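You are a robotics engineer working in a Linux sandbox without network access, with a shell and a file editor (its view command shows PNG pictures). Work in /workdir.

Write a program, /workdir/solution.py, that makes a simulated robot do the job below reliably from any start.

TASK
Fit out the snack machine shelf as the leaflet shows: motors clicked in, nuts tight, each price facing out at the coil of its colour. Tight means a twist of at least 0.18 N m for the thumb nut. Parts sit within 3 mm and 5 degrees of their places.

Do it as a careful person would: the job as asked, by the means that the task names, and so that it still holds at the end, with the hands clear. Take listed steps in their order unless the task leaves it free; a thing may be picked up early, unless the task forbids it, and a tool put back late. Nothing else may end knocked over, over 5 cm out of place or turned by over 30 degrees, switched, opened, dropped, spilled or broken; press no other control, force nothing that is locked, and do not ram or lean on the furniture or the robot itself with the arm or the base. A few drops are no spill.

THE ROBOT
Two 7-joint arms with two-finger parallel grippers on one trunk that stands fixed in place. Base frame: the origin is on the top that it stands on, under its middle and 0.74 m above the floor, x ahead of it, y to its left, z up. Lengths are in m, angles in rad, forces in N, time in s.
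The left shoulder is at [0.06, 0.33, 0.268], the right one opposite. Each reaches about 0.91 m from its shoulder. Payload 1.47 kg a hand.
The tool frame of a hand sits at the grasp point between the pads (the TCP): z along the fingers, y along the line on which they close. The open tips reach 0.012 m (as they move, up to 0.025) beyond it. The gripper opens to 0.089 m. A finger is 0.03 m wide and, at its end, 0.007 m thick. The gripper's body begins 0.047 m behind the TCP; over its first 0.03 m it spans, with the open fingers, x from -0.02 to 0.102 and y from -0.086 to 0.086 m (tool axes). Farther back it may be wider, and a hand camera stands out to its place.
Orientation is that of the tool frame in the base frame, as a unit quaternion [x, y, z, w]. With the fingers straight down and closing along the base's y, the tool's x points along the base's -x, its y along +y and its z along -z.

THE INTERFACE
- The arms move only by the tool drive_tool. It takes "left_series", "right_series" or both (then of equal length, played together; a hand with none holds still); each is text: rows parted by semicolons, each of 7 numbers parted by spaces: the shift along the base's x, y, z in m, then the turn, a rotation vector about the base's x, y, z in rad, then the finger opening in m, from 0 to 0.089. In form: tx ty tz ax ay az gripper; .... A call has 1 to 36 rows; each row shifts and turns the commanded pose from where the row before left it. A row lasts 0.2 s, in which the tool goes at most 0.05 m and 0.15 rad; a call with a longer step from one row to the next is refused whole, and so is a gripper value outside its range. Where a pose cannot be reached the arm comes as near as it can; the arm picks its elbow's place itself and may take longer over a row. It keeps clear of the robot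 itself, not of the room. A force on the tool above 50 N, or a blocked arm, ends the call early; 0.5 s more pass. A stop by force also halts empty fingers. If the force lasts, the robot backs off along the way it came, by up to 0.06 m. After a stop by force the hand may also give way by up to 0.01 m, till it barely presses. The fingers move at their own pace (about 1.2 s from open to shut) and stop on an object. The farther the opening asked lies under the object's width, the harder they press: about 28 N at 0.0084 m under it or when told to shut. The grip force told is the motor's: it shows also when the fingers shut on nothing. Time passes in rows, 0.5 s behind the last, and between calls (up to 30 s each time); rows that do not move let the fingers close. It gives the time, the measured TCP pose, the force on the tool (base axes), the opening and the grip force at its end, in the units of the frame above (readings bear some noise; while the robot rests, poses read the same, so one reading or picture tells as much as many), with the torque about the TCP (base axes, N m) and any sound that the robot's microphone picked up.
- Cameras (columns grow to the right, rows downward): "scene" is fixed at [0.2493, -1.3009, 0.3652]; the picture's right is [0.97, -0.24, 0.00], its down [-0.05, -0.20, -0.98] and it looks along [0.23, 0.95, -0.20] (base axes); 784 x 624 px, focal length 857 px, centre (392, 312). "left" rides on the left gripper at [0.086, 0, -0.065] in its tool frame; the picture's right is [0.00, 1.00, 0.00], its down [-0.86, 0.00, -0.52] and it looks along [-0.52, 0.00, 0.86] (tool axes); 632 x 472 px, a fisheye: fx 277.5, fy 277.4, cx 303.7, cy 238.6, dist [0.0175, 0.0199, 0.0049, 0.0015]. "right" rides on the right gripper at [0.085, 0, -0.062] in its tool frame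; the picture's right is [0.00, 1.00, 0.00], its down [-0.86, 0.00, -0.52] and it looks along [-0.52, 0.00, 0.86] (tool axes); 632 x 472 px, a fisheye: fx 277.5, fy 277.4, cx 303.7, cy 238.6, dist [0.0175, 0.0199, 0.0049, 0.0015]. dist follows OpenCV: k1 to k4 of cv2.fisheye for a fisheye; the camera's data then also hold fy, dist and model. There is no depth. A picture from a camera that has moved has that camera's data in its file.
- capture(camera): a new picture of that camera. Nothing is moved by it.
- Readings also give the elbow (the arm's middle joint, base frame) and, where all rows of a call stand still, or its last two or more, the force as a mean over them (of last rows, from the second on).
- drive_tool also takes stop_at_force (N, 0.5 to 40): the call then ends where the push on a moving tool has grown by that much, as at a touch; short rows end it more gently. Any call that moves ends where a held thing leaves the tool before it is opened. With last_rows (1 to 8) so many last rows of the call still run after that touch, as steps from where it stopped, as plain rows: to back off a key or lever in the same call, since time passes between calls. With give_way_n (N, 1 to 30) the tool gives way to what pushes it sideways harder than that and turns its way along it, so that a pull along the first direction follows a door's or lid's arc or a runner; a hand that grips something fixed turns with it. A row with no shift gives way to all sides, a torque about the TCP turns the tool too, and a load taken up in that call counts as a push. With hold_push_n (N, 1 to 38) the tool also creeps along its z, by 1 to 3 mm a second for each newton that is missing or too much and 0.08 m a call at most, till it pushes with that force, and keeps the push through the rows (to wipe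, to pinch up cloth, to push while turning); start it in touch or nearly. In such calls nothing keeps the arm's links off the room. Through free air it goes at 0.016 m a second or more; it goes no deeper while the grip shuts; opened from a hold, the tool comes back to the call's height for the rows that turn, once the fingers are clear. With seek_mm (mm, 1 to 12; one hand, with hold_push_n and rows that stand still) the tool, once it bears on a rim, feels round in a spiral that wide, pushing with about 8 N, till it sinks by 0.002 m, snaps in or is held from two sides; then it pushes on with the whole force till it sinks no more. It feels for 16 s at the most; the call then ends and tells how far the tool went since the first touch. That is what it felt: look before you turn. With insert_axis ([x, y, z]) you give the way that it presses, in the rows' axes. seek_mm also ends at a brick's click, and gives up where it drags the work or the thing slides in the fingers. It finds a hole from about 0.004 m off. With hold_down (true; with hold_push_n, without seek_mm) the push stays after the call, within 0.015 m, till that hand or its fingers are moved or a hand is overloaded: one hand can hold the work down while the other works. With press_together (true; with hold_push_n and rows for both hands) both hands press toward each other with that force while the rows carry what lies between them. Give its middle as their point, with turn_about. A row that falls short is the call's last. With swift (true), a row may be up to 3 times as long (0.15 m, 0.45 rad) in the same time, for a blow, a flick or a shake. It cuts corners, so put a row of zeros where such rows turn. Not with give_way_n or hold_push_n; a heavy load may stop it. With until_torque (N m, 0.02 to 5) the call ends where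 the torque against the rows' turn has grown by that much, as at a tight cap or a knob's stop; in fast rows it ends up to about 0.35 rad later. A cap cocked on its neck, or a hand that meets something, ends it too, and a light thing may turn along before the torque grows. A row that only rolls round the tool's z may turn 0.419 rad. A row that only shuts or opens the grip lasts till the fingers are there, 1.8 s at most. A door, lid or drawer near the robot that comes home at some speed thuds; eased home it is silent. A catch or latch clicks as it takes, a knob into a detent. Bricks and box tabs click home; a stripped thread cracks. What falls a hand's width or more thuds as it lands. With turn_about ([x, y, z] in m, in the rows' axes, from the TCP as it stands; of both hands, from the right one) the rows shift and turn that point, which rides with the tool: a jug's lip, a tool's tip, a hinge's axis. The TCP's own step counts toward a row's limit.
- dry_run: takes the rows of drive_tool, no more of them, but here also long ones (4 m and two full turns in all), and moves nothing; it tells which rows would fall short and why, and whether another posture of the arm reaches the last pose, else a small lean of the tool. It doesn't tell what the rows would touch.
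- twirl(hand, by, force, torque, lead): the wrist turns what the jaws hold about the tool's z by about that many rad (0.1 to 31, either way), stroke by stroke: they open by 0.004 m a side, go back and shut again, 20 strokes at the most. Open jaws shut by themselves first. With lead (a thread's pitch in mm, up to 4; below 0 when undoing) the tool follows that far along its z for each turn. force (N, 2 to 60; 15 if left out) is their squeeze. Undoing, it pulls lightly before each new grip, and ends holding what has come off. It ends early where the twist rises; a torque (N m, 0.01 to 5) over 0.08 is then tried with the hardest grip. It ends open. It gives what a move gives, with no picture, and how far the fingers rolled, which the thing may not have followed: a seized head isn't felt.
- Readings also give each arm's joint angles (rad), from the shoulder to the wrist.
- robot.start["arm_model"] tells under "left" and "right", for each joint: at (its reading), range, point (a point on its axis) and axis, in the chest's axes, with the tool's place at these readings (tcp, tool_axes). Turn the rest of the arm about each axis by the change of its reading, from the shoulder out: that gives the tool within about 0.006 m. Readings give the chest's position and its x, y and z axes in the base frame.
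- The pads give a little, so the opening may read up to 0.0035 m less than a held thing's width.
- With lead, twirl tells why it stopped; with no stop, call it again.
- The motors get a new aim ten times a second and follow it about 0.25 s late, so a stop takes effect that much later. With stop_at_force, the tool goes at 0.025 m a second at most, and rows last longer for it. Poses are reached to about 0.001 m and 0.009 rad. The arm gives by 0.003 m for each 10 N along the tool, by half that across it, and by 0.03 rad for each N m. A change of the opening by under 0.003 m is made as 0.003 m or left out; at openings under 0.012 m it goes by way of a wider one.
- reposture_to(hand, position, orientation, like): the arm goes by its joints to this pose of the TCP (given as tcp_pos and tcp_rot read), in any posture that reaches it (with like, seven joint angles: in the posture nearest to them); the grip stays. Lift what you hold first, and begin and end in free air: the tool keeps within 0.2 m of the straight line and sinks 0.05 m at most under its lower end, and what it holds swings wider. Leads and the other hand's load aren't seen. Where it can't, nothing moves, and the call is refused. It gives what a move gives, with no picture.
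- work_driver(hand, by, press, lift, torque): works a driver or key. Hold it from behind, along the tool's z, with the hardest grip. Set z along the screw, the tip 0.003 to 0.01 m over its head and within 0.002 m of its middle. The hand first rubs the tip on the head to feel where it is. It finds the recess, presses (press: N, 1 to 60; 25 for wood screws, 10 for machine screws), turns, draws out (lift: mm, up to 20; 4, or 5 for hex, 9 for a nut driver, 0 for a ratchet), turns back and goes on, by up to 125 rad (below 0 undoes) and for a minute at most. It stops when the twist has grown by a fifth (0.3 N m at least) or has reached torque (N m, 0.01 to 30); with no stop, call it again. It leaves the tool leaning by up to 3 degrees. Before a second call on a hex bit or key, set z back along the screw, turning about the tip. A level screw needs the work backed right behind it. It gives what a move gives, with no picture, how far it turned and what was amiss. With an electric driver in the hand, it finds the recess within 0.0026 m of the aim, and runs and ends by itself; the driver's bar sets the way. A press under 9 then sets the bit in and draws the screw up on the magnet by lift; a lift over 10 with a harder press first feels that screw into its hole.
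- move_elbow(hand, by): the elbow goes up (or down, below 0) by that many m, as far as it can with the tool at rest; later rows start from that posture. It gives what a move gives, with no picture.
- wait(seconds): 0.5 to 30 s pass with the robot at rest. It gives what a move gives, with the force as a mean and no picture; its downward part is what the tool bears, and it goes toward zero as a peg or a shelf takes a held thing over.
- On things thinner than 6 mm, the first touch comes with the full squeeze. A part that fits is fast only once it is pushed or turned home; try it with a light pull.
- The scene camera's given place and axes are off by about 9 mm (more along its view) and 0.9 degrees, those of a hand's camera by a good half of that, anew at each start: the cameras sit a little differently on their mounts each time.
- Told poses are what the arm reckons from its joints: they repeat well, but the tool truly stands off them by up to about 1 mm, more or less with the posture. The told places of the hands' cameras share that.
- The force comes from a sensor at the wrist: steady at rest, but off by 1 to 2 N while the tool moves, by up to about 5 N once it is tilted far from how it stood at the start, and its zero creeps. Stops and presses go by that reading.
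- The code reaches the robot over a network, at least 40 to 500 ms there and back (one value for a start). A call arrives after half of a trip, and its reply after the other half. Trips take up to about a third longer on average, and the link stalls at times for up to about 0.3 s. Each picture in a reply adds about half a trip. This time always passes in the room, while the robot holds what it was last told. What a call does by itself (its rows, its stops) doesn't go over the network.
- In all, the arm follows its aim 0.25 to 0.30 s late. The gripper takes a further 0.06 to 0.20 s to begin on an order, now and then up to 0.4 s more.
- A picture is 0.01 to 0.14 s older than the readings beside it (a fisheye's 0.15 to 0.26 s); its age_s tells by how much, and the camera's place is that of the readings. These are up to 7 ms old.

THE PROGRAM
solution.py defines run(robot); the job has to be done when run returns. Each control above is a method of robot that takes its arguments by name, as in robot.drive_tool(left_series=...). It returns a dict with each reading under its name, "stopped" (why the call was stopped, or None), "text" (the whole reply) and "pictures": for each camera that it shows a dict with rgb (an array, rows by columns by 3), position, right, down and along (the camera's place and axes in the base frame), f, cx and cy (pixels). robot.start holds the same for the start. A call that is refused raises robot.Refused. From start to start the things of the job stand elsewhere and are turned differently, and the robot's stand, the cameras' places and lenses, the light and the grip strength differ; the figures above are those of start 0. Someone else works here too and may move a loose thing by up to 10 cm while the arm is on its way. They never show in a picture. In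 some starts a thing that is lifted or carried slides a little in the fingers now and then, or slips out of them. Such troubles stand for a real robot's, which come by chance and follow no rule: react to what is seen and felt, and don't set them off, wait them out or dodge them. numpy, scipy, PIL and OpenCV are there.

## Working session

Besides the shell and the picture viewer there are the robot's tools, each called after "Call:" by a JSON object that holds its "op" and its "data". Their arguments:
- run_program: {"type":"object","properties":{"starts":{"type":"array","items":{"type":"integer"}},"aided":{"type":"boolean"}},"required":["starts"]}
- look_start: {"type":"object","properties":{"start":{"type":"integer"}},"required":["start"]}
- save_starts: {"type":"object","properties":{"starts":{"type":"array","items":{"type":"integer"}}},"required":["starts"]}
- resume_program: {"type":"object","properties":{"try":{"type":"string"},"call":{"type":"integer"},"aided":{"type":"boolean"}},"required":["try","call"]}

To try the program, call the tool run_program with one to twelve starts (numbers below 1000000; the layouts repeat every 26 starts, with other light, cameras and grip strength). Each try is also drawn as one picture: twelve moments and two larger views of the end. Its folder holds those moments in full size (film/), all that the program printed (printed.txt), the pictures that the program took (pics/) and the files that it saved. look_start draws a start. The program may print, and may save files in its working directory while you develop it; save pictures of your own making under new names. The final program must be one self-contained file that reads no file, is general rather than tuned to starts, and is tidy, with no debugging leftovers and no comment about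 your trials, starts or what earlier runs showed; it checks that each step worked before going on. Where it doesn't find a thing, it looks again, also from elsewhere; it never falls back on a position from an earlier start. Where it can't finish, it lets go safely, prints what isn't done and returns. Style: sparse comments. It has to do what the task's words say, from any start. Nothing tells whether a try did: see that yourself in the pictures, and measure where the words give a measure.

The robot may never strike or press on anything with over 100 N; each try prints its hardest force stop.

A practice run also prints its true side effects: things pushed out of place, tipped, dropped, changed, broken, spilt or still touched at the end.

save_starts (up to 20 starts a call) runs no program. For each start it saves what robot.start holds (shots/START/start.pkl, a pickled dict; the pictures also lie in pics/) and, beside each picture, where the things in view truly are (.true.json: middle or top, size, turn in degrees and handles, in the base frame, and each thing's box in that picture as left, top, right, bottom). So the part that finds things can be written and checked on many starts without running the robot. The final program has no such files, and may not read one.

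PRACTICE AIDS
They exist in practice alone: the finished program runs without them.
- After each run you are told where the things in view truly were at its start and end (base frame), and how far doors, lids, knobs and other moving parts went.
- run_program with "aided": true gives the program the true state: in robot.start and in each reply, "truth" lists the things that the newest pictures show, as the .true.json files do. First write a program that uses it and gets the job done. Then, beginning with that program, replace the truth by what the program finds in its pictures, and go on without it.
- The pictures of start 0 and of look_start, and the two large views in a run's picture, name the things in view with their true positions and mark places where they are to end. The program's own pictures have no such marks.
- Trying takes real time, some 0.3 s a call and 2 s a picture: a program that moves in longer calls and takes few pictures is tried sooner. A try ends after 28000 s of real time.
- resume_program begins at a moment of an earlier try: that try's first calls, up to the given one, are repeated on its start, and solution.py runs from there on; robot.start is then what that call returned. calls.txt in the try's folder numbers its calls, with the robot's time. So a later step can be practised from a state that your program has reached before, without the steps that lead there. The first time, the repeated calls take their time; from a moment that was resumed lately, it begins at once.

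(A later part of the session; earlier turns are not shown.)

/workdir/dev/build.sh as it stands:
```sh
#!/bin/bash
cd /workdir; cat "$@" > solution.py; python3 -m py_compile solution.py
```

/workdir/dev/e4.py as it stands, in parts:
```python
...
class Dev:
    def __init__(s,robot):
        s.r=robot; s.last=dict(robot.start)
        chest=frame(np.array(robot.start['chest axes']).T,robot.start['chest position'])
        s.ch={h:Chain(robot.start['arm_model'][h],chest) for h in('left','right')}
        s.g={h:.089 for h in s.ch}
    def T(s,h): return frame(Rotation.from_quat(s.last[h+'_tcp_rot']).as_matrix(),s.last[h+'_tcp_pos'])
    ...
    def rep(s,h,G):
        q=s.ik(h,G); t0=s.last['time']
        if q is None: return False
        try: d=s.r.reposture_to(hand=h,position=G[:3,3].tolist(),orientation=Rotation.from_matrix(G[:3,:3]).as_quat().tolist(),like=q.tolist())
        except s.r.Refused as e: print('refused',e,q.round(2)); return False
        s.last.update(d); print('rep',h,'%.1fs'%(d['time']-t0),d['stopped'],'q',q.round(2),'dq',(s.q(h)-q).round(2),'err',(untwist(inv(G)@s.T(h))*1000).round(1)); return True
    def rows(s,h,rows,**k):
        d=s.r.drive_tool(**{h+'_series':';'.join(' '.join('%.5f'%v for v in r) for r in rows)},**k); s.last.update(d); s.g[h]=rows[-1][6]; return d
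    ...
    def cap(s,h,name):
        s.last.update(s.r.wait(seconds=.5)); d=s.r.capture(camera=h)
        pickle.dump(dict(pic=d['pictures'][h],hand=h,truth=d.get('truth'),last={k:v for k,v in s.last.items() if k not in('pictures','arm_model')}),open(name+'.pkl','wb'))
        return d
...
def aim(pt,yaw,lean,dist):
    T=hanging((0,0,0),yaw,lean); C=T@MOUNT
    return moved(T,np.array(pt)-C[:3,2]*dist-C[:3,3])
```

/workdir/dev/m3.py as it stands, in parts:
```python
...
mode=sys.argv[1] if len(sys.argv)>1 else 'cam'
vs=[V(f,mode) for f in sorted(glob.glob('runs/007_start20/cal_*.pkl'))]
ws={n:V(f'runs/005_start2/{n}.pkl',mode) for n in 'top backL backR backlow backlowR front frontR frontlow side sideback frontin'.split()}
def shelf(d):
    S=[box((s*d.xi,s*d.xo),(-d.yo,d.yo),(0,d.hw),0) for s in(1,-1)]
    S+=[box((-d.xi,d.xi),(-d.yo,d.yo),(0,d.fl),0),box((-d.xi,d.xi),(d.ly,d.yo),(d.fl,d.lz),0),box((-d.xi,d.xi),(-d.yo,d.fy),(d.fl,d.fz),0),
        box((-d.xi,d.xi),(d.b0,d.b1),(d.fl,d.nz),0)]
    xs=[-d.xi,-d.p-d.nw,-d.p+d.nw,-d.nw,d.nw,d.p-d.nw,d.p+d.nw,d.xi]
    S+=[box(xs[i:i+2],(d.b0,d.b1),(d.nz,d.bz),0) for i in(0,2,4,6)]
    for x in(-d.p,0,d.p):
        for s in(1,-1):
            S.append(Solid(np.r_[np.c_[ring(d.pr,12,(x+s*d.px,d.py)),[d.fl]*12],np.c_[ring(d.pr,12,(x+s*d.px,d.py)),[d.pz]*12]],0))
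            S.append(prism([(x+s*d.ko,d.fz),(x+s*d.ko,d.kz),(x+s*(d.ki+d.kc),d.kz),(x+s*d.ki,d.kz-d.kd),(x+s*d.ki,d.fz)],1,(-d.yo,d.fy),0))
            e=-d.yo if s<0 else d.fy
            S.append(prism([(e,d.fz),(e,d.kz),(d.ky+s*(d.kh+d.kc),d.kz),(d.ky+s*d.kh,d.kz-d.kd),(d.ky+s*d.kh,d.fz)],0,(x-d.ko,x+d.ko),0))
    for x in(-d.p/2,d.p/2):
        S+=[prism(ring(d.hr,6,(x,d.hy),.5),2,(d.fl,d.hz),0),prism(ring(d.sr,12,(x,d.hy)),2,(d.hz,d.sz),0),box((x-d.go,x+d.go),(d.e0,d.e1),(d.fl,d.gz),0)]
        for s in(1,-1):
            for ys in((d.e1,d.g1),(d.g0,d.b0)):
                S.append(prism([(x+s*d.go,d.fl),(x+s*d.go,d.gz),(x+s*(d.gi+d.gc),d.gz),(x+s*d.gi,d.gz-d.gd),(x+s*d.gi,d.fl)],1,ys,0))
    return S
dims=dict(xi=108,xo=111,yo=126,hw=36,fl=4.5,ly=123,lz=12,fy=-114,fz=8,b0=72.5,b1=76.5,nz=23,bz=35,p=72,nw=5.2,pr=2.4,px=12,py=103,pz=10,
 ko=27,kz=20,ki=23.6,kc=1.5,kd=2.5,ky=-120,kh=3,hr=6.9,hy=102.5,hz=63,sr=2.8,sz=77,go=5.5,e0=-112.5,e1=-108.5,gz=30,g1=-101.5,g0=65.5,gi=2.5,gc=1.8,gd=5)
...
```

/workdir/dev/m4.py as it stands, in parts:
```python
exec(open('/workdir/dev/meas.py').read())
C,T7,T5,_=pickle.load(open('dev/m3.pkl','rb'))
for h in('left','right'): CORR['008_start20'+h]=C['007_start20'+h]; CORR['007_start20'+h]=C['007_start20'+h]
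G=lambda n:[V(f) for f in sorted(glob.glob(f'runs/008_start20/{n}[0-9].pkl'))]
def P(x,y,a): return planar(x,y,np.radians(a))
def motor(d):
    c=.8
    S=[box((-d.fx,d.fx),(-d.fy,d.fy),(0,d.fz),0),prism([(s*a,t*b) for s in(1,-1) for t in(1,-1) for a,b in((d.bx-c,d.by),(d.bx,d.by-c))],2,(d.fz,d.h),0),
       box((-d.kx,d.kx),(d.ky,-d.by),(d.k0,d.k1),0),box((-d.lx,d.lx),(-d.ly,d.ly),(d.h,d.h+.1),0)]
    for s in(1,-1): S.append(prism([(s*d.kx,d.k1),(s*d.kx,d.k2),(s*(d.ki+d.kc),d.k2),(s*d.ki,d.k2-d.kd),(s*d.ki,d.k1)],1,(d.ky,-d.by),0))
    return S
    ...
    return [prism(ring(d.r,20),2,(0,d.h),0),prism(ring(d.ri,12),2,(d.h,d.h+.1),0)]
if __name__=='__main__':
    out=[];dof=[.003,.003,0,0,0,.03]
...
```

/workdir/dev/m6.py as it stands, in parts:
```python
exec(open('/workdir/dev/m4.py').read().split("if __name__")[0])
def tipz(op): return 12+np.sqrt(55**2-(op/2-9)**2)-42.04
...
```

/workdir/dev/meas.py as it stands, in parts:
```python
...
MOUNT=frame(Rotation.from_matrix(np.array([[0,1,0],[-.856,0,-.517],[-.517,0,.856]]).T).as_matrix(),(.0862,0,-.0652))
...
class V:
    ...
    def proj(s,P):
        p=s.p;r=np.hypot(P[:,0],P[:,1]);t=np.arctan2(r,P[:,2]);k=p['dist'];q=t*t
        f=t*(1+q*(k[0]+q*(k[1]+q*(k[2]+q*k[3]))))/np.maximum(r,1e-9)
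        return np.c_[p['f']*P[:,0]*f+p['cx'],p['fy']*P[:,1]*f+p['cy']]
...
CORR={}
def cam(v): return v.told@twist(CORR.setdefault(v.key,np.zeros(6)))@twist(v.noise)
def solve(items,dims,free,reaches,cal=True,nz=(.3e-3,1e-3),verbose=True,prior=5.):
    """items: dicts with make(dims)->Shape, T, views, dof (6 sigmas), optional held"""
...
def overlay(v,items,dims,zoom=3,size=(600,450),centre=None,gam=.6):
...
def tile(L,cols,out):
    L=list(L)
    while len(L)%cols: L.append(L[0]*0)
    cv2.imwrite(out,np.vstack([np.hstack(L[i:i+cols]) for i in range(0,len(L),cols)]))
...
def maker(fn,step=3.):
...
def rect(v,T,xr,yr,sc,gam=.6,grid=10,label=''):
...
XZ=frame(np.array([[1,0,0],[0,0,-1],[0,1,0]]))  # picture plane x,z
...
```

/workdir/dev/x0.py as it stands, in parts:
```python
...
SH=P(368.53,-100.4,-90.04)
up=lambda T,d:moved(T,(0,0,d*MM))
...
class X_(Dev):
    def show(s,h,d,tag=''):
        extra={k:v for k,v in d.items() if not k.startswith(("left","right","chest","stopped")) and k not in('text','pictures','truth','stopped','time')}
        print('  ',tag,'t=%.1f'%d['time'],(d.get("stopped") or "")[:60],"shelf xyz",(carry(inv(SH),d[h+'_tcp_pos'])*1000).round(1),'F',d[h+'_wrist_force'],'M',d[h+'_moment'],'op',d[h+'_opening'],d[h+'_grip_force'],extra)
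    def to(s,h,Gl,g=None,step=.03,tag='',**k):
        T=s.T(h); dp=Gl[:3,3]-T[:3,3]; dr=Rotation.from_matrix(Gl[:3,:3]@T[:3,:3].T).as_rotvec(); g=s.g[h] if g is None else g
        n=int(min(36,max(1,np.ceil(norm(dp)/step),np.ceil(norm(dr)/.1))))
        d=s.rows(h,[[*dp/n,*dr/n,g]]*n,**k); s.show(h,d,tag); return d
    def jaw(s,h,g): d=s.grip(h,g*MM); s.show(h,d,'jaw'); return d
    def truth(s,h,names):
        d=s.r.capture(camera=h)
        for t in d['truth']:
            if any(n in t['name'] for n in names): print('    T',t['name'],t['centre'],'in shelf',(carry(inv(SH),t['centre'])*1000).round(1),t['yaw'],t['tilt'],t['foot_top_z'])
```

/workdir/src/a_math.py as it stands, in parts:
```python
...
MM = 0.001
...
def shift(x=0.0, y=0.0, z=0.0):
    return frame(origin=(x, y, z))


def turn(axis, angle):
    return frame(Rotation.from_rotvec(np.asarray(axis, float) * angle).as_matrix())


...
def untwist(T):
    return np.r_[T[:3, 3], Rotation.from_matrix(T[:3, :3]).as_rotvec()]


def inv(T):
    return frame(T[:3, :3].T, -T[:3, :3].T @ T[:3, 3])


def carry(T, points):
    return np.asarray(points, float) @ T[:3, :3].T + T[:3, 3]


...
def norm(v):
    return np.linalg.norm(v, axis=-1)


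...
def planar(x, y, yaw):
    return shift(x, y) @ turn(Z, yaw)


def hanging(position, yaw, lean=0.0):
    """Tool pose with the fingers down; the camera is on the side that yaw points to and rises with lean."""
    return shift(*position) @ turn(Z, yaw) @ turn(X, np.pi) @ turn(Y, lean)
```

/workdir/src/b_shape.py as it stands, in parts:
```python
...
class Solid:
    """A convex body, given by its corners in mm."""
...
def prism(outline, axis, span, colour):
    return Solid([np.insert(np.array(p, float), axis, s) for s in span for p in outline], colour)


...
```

View /workdir/v/a.png

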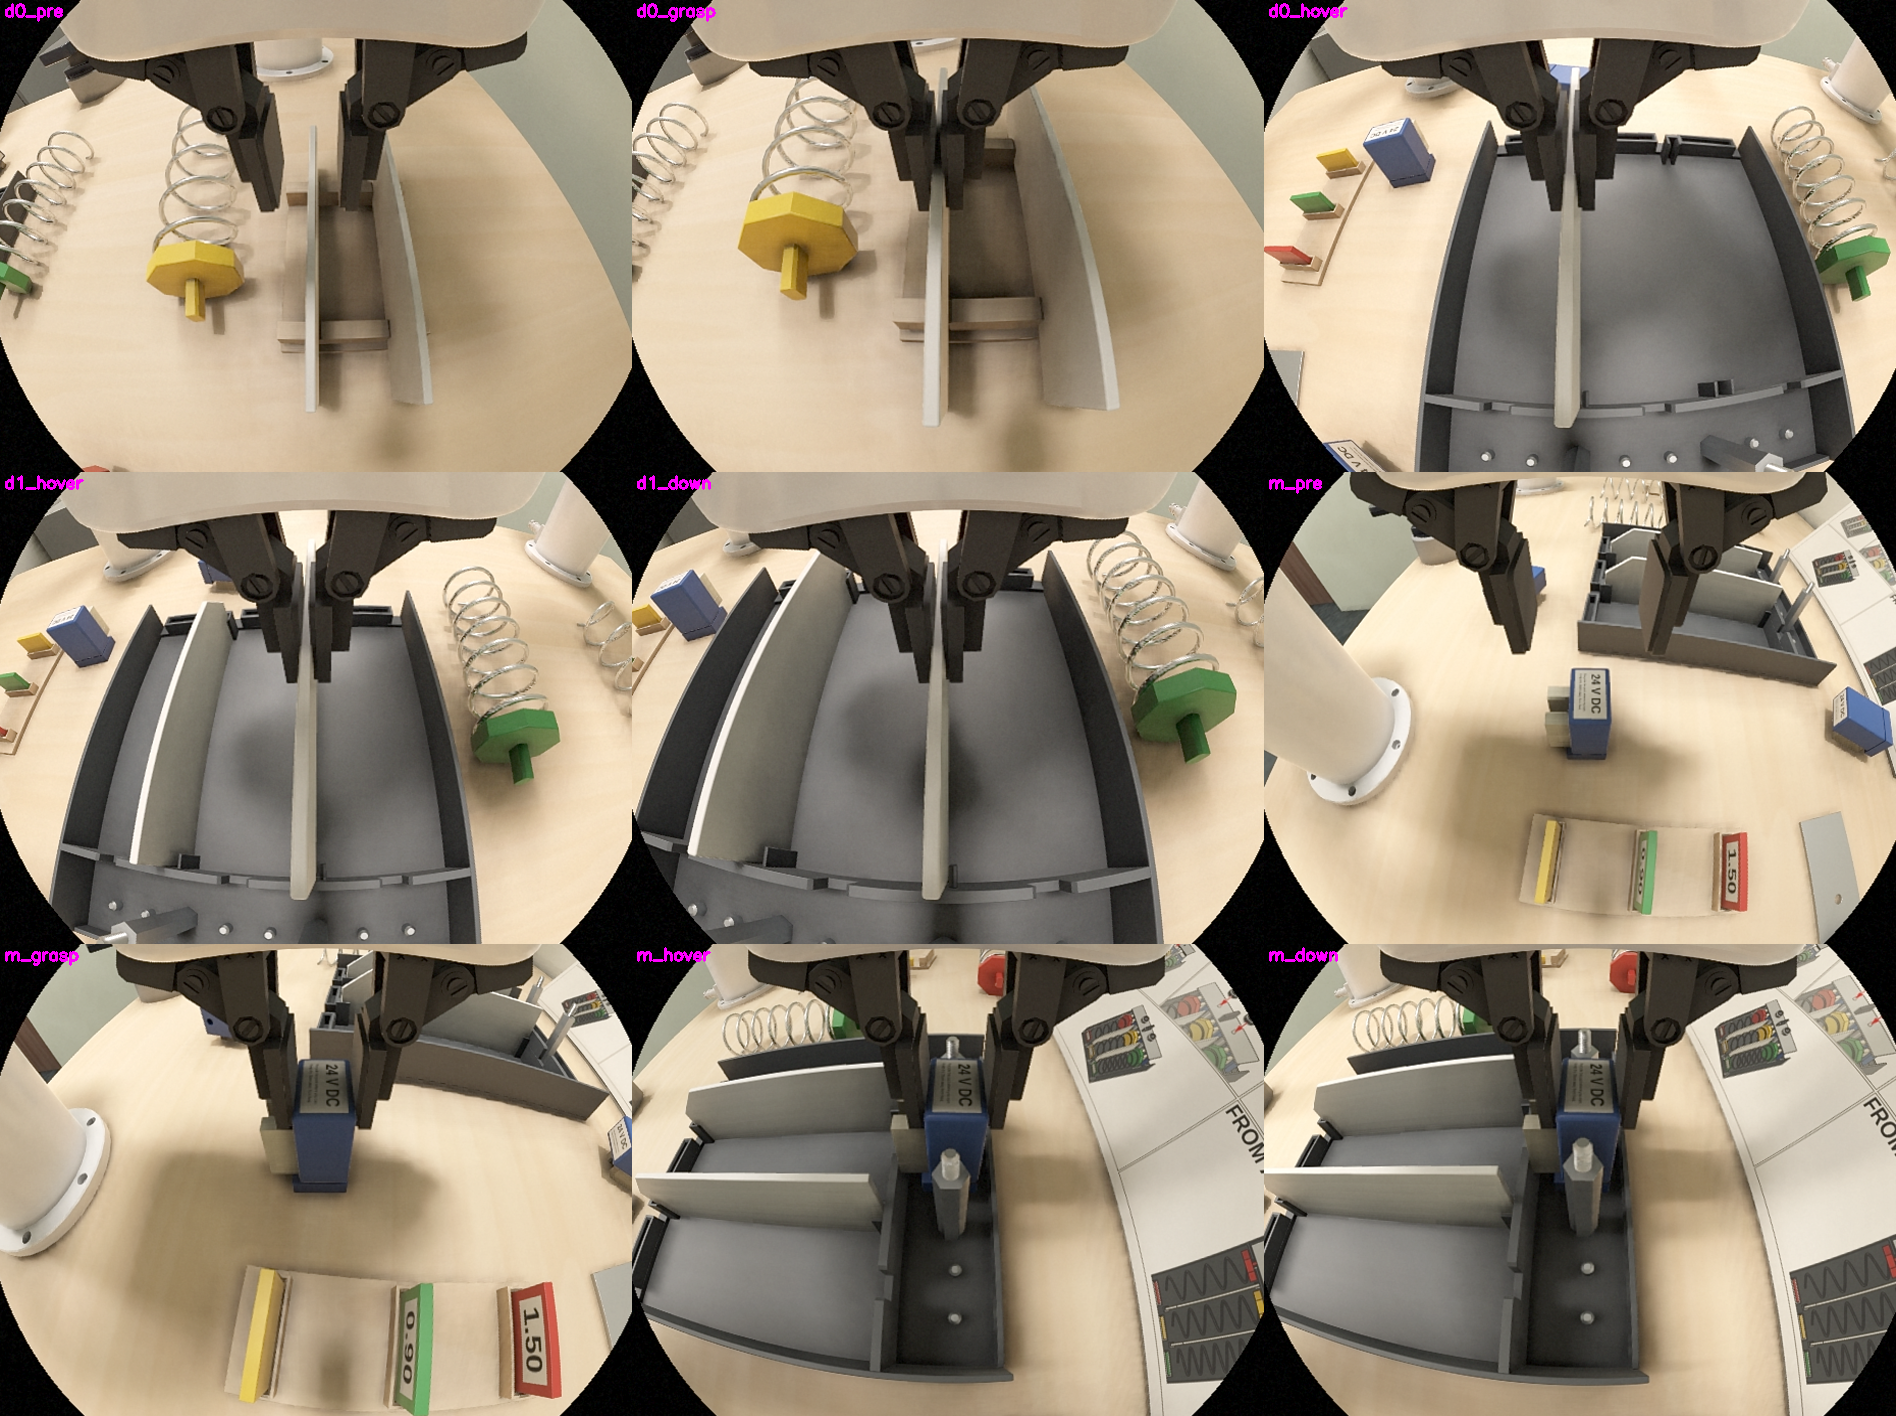

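```bash
cd /workdir; cat > dev/m7.py <<'E'
exec(open('/workdir/dev/m4.py').read().split("if __name__")[0])
src=open('dev/m3.py').read(); exec(src[src.index('def shelf'):src.index('dims=dict')])
sd=pickle.load(open('dev/m3.pkl','rb'))[3]
md=dict(fx=20,fy=13,fz=11,bx=20,by=13,h=57,kx=14,ky=-26,k0=10,k1=20,k2=44,ki=4.3,kc=.5,kd=3,lx=17,ly=10)
sd.update({'m'+k:v for k,v in md.items()})
mm=lambda d:motor(type('D',(),md))
out=[]
for n in('m_grasp','m_hover','m_down'):
    v=V(f'runs/009_start20/{n}.pkl'); CORR[v.key]=C['007_start20right']
    tool=v.told@inv(MOUNT)
    g=hanging(np.array([0,0,46+24.3])*MM,0)
    I=[dict(make=maker(mm,1.5),T=tool@inv(g),views=[v],dof=[1e-3,1e-3,1e-3,.01,.01,.01],mask=False,only=lambda sh,i:(abs(sh.points[i,0])>.0195)|(sh.points[i,2]<.04)|(sh.points[i,2]>.056))]
    if n!='m_grasp': I.append(dict(make=maker(shelf,2),T=T7.copy(),views=[v],dof=[1e-3,1e-3,1e-3,.002,.002,.01]))
    solve(I,sd,[],[5,4,3,2,1.5],cal=False,verbose=False,nz=(1e-6,1e-6))
    print(n,'tool in shelf',untwist(inv(T7)@tool@inv(g))*1000,'motor in hand',untwist(g@inv(tool)@I[0]['T'])*1000)
    if len(I)>1: print('  shelf',untwist(inv(T7)@I[1]['T'])*1000,'motor in shelf',untwist(inv(I[1]['T'])@I[0]['T'])*1000)
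    c=v.proj(carry(inv(cam(v))@I[0]['T'],[[0,-.005,.03]]))[0]
    out.append(overlay(v,I,sd,4.5,(620,800),c,.5))
tile(out,3,'v/a.png')
E
python3 dev/m7.py
```

```text
m_grasp tool in shelf [ 193.28 -103.8     0.18    6.4     1.34  123.32] motor in hand [-0.77  0.98 -0.21  2.59  0.26 -0.75]
m_hover tool in shelf [  0.85 105.05  19.04   1.47  -3.05   2.02] motor in hand [ -1.67  -1.21  -0.84 -14.76   0.38  -1.48]
  shelf [ 0.02 -0.36  0.15  1.93  3.92  0.92] motor in shelf [ -0.8  104.24  17.83 -15.22  -6.6   -0.43]
m_down tool in shelf [  0.97 105.25  14.01   1.38   1.22   0.78] motor in hand [-1.62 -1.03 -1.3  -3.93 -6.4   1.25]
  shelf [ 0.24 -0.07  0.07  1.37 -0.73  0.3 ] motor in shelf [ -0.85 104.3   12.5   -3.92  -4.45   1.73]
```

View /workdir/v/a.png

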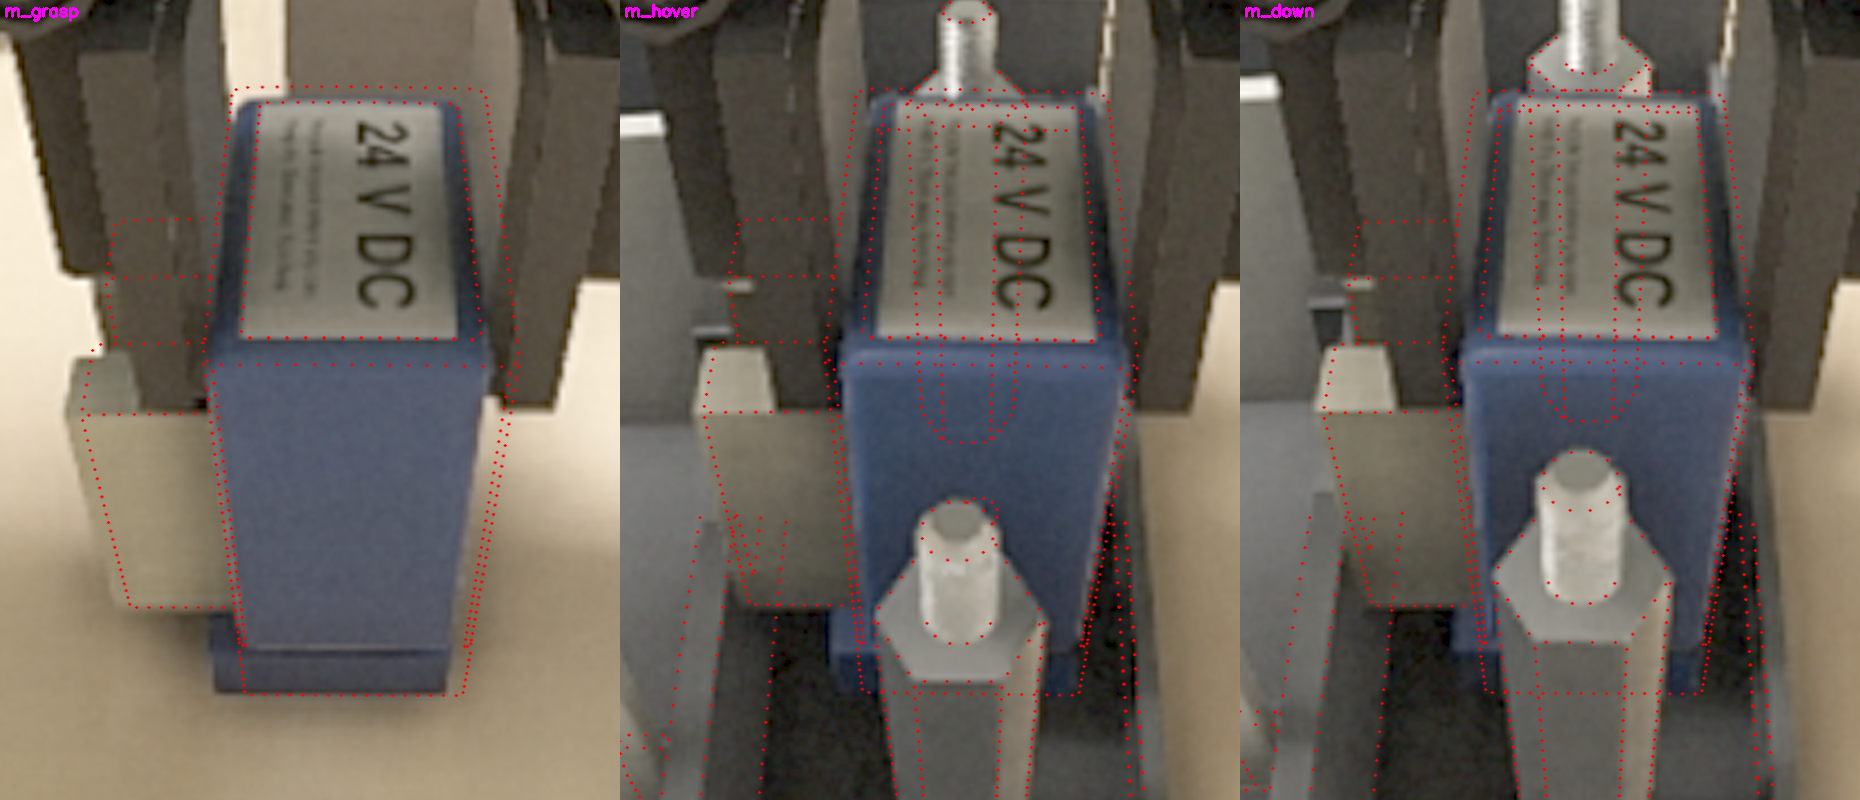

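```bash
cd /workdir; cat > dev/m8.py <<'E'
exec(open('/workdir/dev/m4.py').read().split("if __name__")[0])
def motor(d):
    c=d.c
    top=[(s*(d.bx-c),t*(d.by-c),d.h) for s in(1,-1) for t in(1,-1)]
    mid=[(s*a,t*b,z) for s in(1,-1) for t in(1,-1) for a,b in((d.bx-c,d.by),(d.bx,d.by-c)) for z in(d.fz,d.h-c)]
    S=[box((-d.fx,d.fx),(d.f0,d.f1),(0,d.fz),0),Solid(top+mid,0),
       box((-d.kx,d.kx),(d.ky,-d.by),(d.k0,d.k1),0),box((-d.lx,d.lx),(d.l0,d.l1),(d.h,d.h+.2),0)]
    for s in(1,-1): S.append(prism([(s*d.kx,d.k1),(s*d.kx,d.k2),(s*(d.ki+d.kc),d.k2),(s*d.ki,d.k2-d.kd),(s*d.ki,d.k1)],1,(d.ky,-d.by),0))
    return S
dims=dict(fx=20,f0=-15,f1=12,fz=11,bx=20,by=12,c=1,h=57,kx=14,ky=-26.5,k0=14,k1=22,k2=44,ki=4.3,kc=1.5,kd=3,lx=17,l0=-10,l1=10)
mk=maker(motor,1.2)
ms=G('ms');ml=G('ml')
v=V('runs/009_start20/m_grasp.pkl'); CORR[v.key]=C['007_start20right']; w=V('runs/009_start20/m_pre.pkl')
I=[dict(make=mk,T=P(.2641,-.2928,-82.8)@shift(0,.001),views=ms+[w],dof=[.003,.003,0,0,0,.03]),
   dict(make=mk,T=P(.2641,-.2928,-82.8),views=[v],dof=[1e-3,1e-3,1e-3,.01,.01,.01],mask=False,only=lambda sh,i:(sh.points[i,0]>.0135)|(sh.points[i,2]>.0565))]
solve(I,dims,[],[5,4,3],cal=False,verbose=False)
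solve(I,dims,[k for k in dims if k not in('by','c')],[6,5,4,3,2,2,1.5],cal=False,prior=2)
for it in I: print(untwist(it['T'])*1000)
out=[overlay(u,I,dims,6,(470,470),None,.5) for u in ms]+[overlay(v,I,dims,3,(470,470),None,.5)]
for t in ml[0].truth:
    if 'motor' in t['name']: print(t)
t=[t for t in ml[0].truth if t['name']=='coil motor' and t['tilt']==90 and t['centre'][0]<.3][0]
ML=planar(*t['centre'][:2],np.radians(t['yaw']))@shift(0,.0285,-dims['ky']*MM)@turn(X,np.pi/2)
J=[dict(make=mk,T=ML,views=ml,dof=[.003,0,.003,0,.03,0])]
solve(J,dims,[],[6,4,3,2,1.5],cal=False)
out+=[overlay(u,J,dims,6,(470,470),None,.5) for u in ml]
for u in ml:
    e=carry(inv(J[0]['T']),cam(u)[:3,3])
    if e[2]<-.02: out.append(rect(u,J[0]['T'],(-23.5,23.5),(-28,19),10,.45,5))
tile(out,4,'v/a.png')
E
python3 dev/m8.py
```

```text
n 4967 strong 0.83 median |r| 0.225 inl 0.78
fx=19.80(0.10) f0=-15.44(0.17) f1=12.07(0.11) fz=10.99(0.28) bx=19.64(0.05) h=56.76(0.17) kx=13.97(0.06) ky=-26.83(0.07) k0=9.87(0.36) k1=18.98(0.68) k2=43.66(0.22) ki=4.42(0.09) kc=1.54(0.15) kd=2.35(0.99) lx=17.01(0.06) l0=-8.93(0.06) l1=9.09(0.07)
008_start20right [ 0.97 -4.78  1.87  2.35 -0.15 -5.37]
009_start20right [ 0.97 -4.78  1.87  2.35 -0.15 -5.37]
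noise rms [0.17 0.14 0.09 0.27 0.27 0.06]
[  264.97  -292.74    -0.      -0.      -0.   -1446.17]
[  264.48  -293.14    -0.13     3.25   -13.27 -1453.18]
{'name': 'motor cover', 'centre': [0.477, -0.449, 0.011], 'size': [0.208, 0.048, 0.021], 'yaw': -81.0, 'tilt': 0, 'foot_top_z': [0.0, 0.021]}
{'name': 'coil motor', 'centre': [0.079, -0.12, 0.02], 'size': [0.04, 0.039, 0.057], 'yaw': 165.0, 'tilt': 90, 'foot_top_z': [0.0, 0.039]}
{'name': 'coil motor', 'centre': [0.258, -0.293, 0.029], 'size': [0.04, 0.039, 0.057], 'yaw': -83.0, 'tilt': 0, 'foot_top_z': [0.0, 0.057]}
{'name': 'coil motor', 'centre': [0.516, -0.264, 0.02], 'size': [0.04, 0.039, 0.057], 'yaw': -113.0, 'tilt': 90, 'foot_top_z': [0.0, 0.039]}
n 2050 strong 0.9 median |r| 0.271 inl 0.73

008_start20right [ 0.97 -4.78  1.87  2.35 -0.15 -5.37]
noise rms [0.08 0.11 0.15 0.26 0.23 0.14]
```

View /workdir/v/a.png

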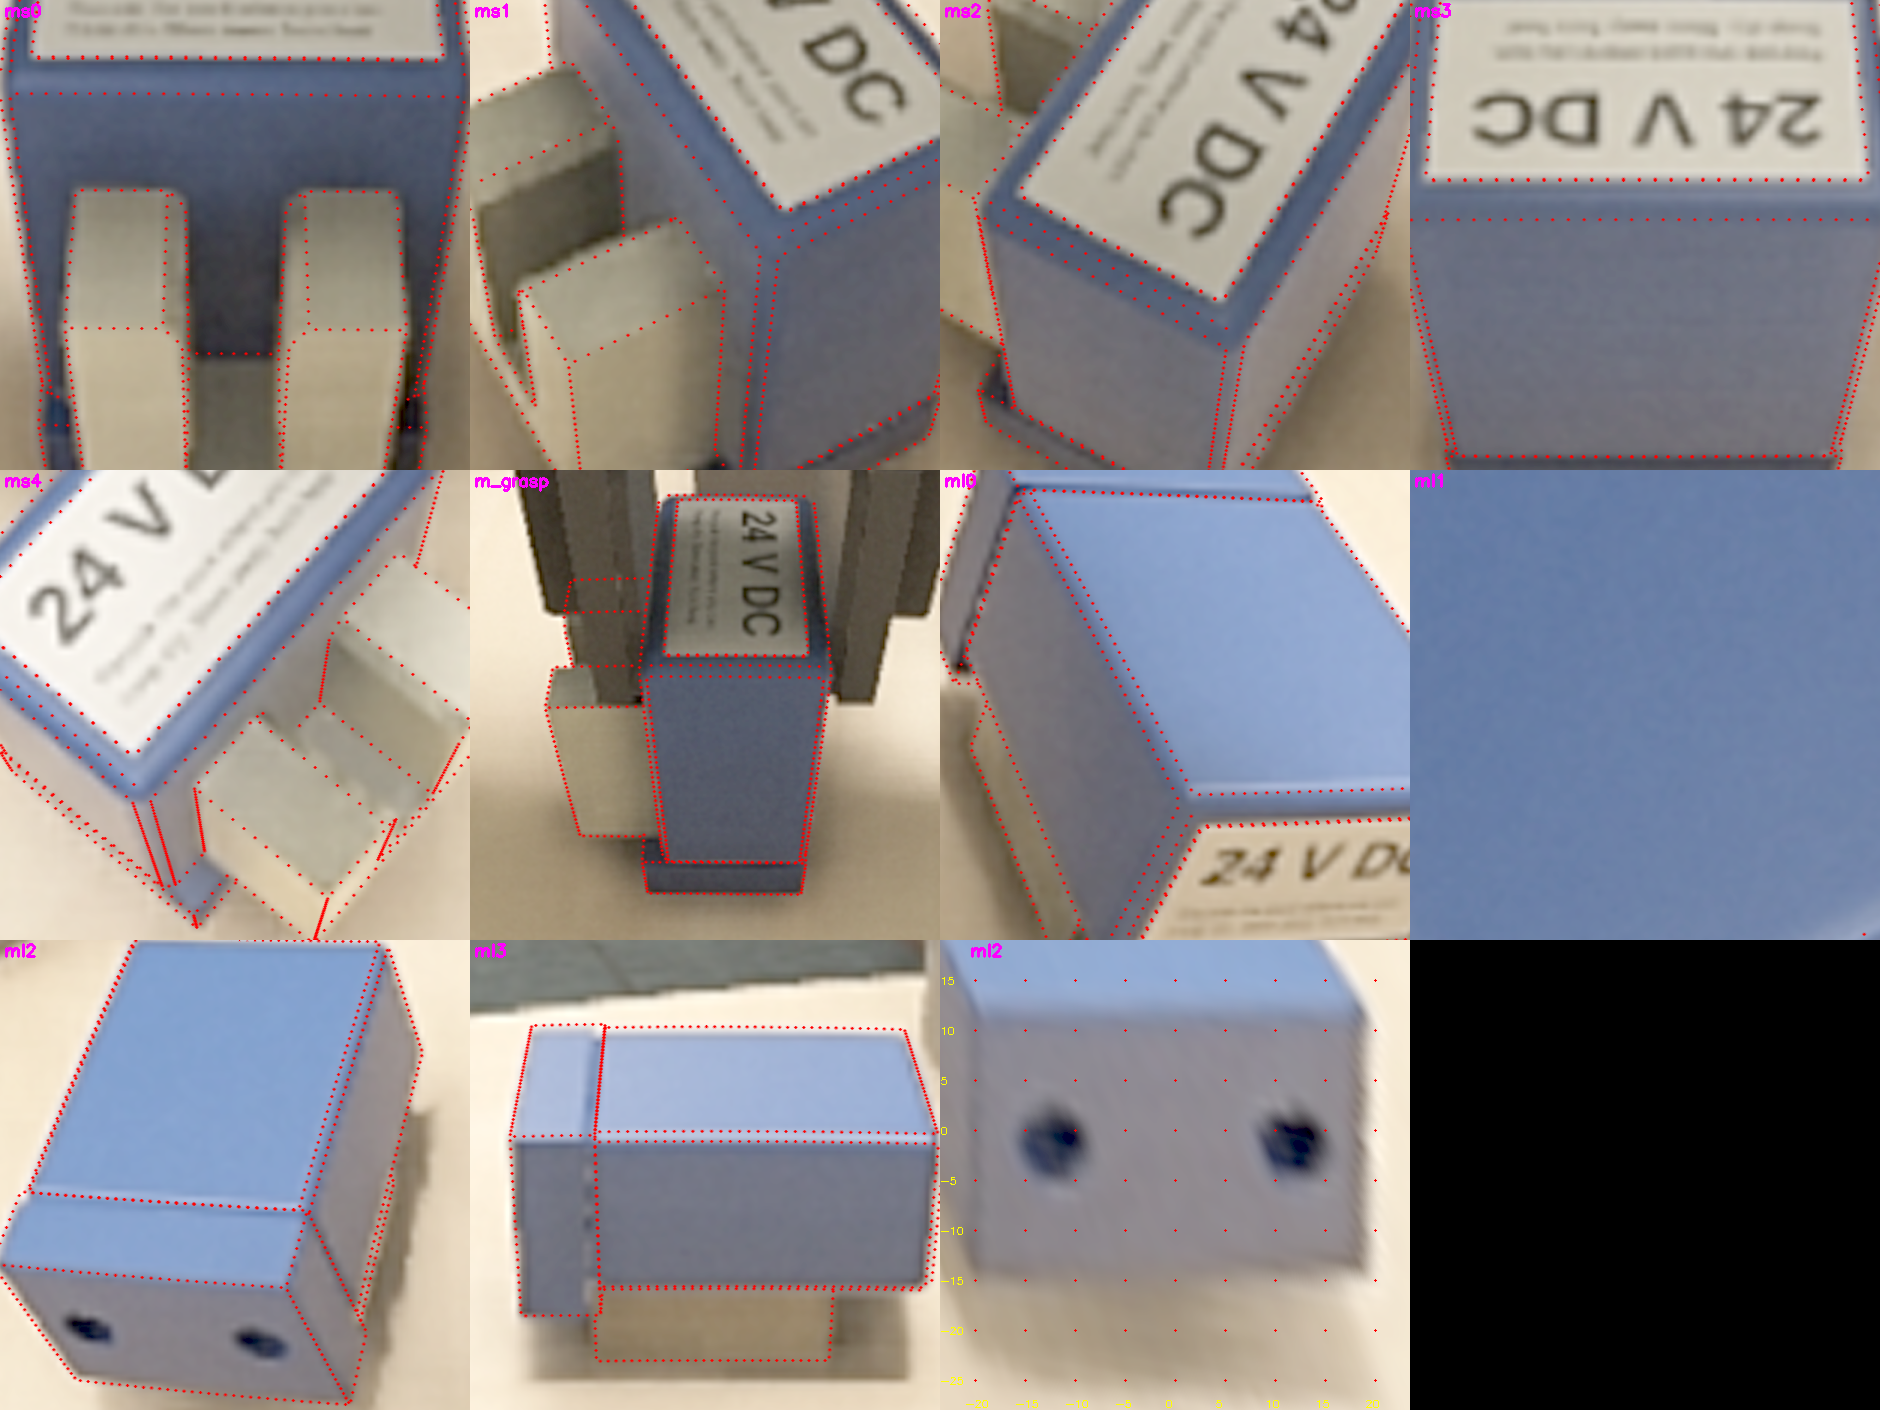

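```bash
cd /workdir; cat > dev/m9.py <<'E'
exec(open('/workdir/dev/m4.py').read().split("if __name__")[0])
src=open('dev/m3.py').read(); exec(src[src.index('def shelf'):src.index('dims=dict')])
sd=pickle.load(open('dev/m3.pkl','rb'))[3]
vs=[V(f) for f in sorted(glob.glob('runs/007_start20/cal_*.pkl'))]+[V(f'runs/009_start20/{n}.pkl') for n in('m_hover','d0_hover')]
for h in('left','right'): CORR['009_start20'+h]=C['007_start20'+h]
ws=[V(f'runs/005_start2/{n}.pkl') for n in 'top backL backR backlow backlowR side sideback'.split()]; CORR['005_start2right']=C['005_start2right']
I=[dict(make=maker(shelf,2),T=T7,views=vs,dof=[0]*6),dict(make=maker(shelf,2),T=T5,views=ws,dof=[0]*6)]
solve(I,sd,[],[2,1.5],cal=False)
out=[]
for it in I:
  for v in it['views']:
    e=carry(inv(it['T']),cam(v)[:3,3])*1000
    for x in(60,-60):
        p=np.array([x,105,9.]); d=e-p
        if norm(d)>200 or (x*e[0]<0): continue
        # plane through the pin's axis, facing the camera
        a=np.arctan2(d[1],d[0])+np.pi/2
        F=it['T']@shift(x*MM,.105,0)@turn(Z,a)@XZ
        im=rect(v,F,(-10,10),(-2,22),15,.6,5,' %d %d'%(np.degrees(a-np.pi/2),np.degrees(np.arcsin(d[2]/norm(d)))))
        out.append(im)
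print(len(out)); tile(out[:18],6,'v/a.png')
E
python3 dev/m9.py
```

```text
n 60662 strong 0.8 median |r| 0.142 inl 0.87

005_start2right [-4.15 -0.81 15.32 -3.67 -0.61 -2.42]
007_start20left [-5.39  6.41  2.5   1.9   5.05 10.18]
007_start20right [ 0.97 -4.78  1.87  2.35 -0.15 -5.37]
009_start20left [-5.39  6.41  2.5   1.9   5.05 10.18]
009_start20right [ 0.97 -4.78  1.87  2.35 -0.15 -5.37]
noise rms [0.18 0.19 0.13 0.65 0.56 0.37]
9
```

View /workdir/v/a.png

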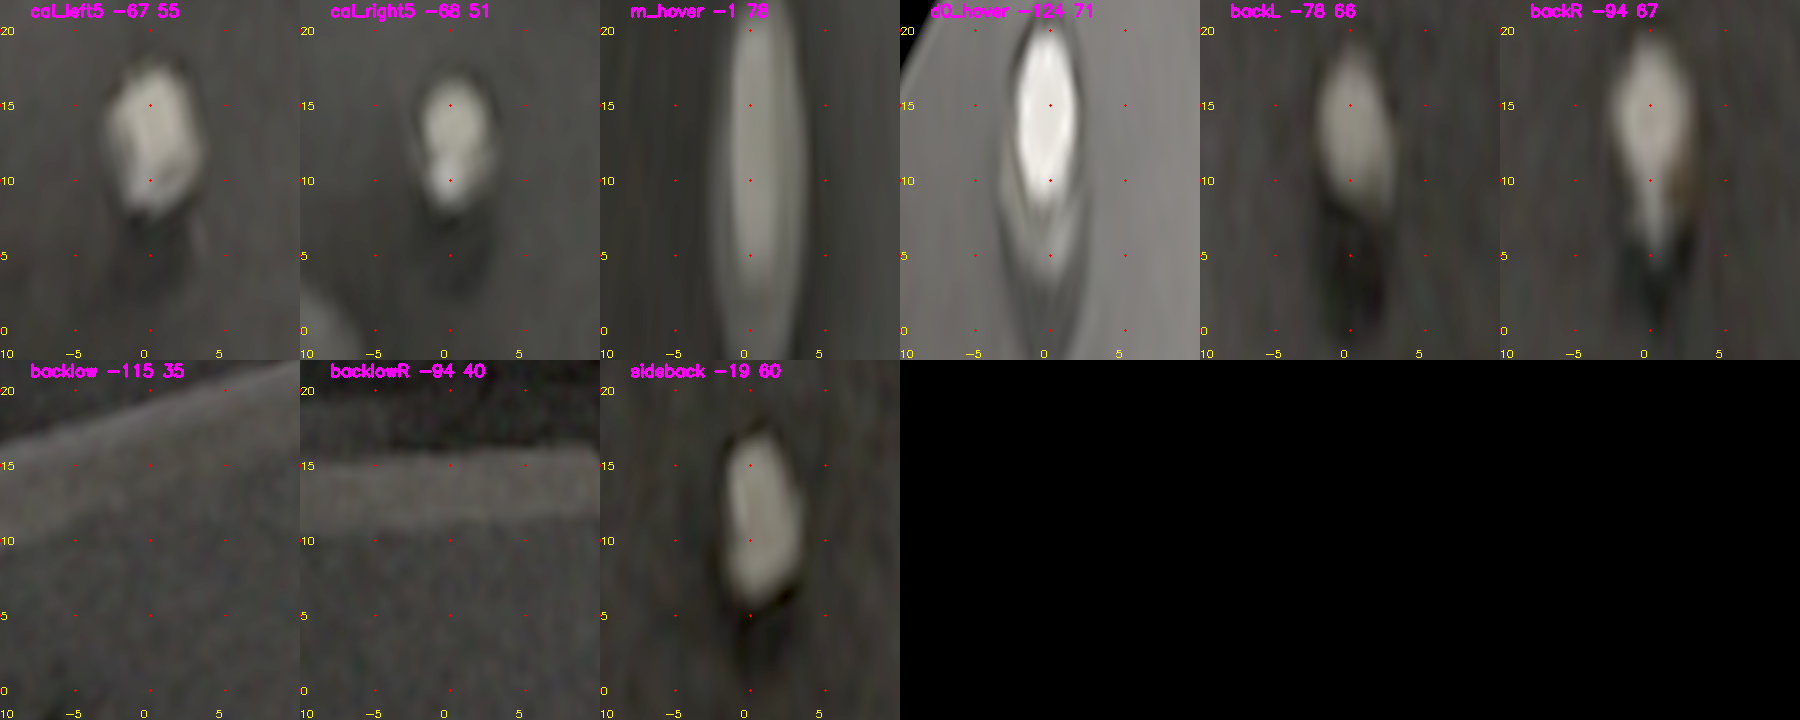

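```bash
cd /workdir; grep -n "" runs/009_start20/calls.txt | sed -n '50,60p'; cat > dev/x1.py <<'E'
def tail(d): print('   |',[l for l in d['text'].split('\n') if not l.startswith(('left','right_','chest','time','right joints'))])
def motor_in(b,h,M,x,mode,yaw=0):
    g=G(0,0,45.5,yaw,24)
    b.jaw(h,44); b.rep(h,up(M@g,60)); b.to(h,M@g); b.jaw(h,0); b.to(h,up(M@g,110))
    goal=SH@P(x,107,0,5.8)@g
    b.rep(h,up(goal,110)); b.to(h,up(goal,40)); b.to(h,up(goal,36)); b.cap(h,'m_hover%d'%x)
    d=b.to(h,up(goal,-3),step=.003,tag='down',stop_at_force=5); tail(d)
    if mode==0:
        for f in(8,15,25,35):
            d=b.to(h,up(b.T(h),-16),step=.002,tag='press',stop_at_force=f); tail(d)
    else:
        for f in(15,38):
            d=b.rows(h,[[0]*7]*8,hold_push_n=f); b.show(h,d,'hold'); tail(d)
    b.cap(h,'m_down%d'%x); b.jaw(h,34); b.to(h,up(goal,100)); b.truth(h,['motor','shelf'])
def stand(b,h,near,spot):
    t=min([t for t in b.r.capture(camera=h)['truth'] if t['name']=='coil motor'],key=lambda t:norm(np.array(t['centre'][:2])-near)); print(t)
    M=planar(*t['centre'][:2],np.radians(t['yaw']))@shift(0,.0285,.027)@turn(X,np.pi/2)
    g=G(0,-8,28,-90,40,np.radians(62))
    b.jaw(h,64); b.rep(h,up(M@g,70)); b.cap(h,'l_pre'); b.to(h,M@g); b.jaw(h,0); b.cap(h,'l_grasp'); b.to(h,up(M@g,100))
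    b.rep(h,up(spot@g,90)); b.to(h,up(spot@g,8)); b.cap(h,'l_hover'); b.to(h,up(spot@g,-3),step=.003,stop_at_force=3); b.jaw(h,60); b.to(h,up(spot@g,80)); b.truth(h,['motor'])
def run(robot):
    b=X_(robot); h='right'
    motor_in(b,h,P(265,-292.7,-82.8),0,0)
    S=P(300,-293,90); b.rep(h,aim((.516,-.264,0),0,.3,.25)); stand(b,h,(.516,-.264),S)
    motor_in(b,h,S,72,1,180)
    b.rep(h,aim((.171,-.149,0),1,.3,.25)); stand(b,h,(.171,-.149),S)
    motor_in(b,h,S,-72,1,180)
E
sed -i "s/s.r=robot; s.last=dict(robot.start)/s.r=robot; s.last=dict(robot.start); st=robot.start if 'arm_model' in robot.start else pickle.load(open('\/workdir\/shots\/20\/start.pkl','rb'))/; s/chest=frame(np.array(robot.start\['chest axes'\]).T,robot.start\['chest position'\])/chest=frame(np.array(st['chest axes']).T,st['chest position'])/; s/Chain(robot.start\['arm_model'\]/Chain(st['arm_model']/; s/s.g={h:.089 for h in s.ch}/s.g={h:(0 if s.last[h+'_grip_force']>5 else min(.089,s.last[h+'_opening'])) for h in s.ch}/" dev/e4.py; head -8 dev/e4.py
bash dev/build.sh src/a_math.py src/c_kin.py dev/e4.py dev/x0.py dev/x1.py
```

```text
50:50 71.0 s drive_tool
51:51 71.2 s capture
52:52 74.2 s reposture_to
53:53 75.8 s drive_tool
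54:54 79.5 s reposture_to
55:55 80.7 s wait
56:56 81.0 s capture
57:57 82.5 s drive_tool
58:58 84.4 s drive_tool
59:59 85.6 s wait
60:60 85.9 s capture
import pickle
class Dev:
    def __init__(s,robot):
        s.r=robot; s.last=dict(robot.start); st=robot.start if 'arm_model' in robot.start else pickle.load(open('/workdir/shots/20/start.pkl','rb'))
        chest=frame(np.array(st['chest axes']).T,st['chest position'])
        s.ch={h:Chain(st['arm_model'][h],chest) for h in('left','right')}
        s.g={h:(0 if s.last[h+'_grip_force']>5 else min(.089,s.last[h+'_opening'])) for h in s.ch}
    def T(s,h): return frame(Rotation.from_quat(s.last[h+'_tcp_rot']).as_matrix(),s.last[h+'_tcp_pos'])
```

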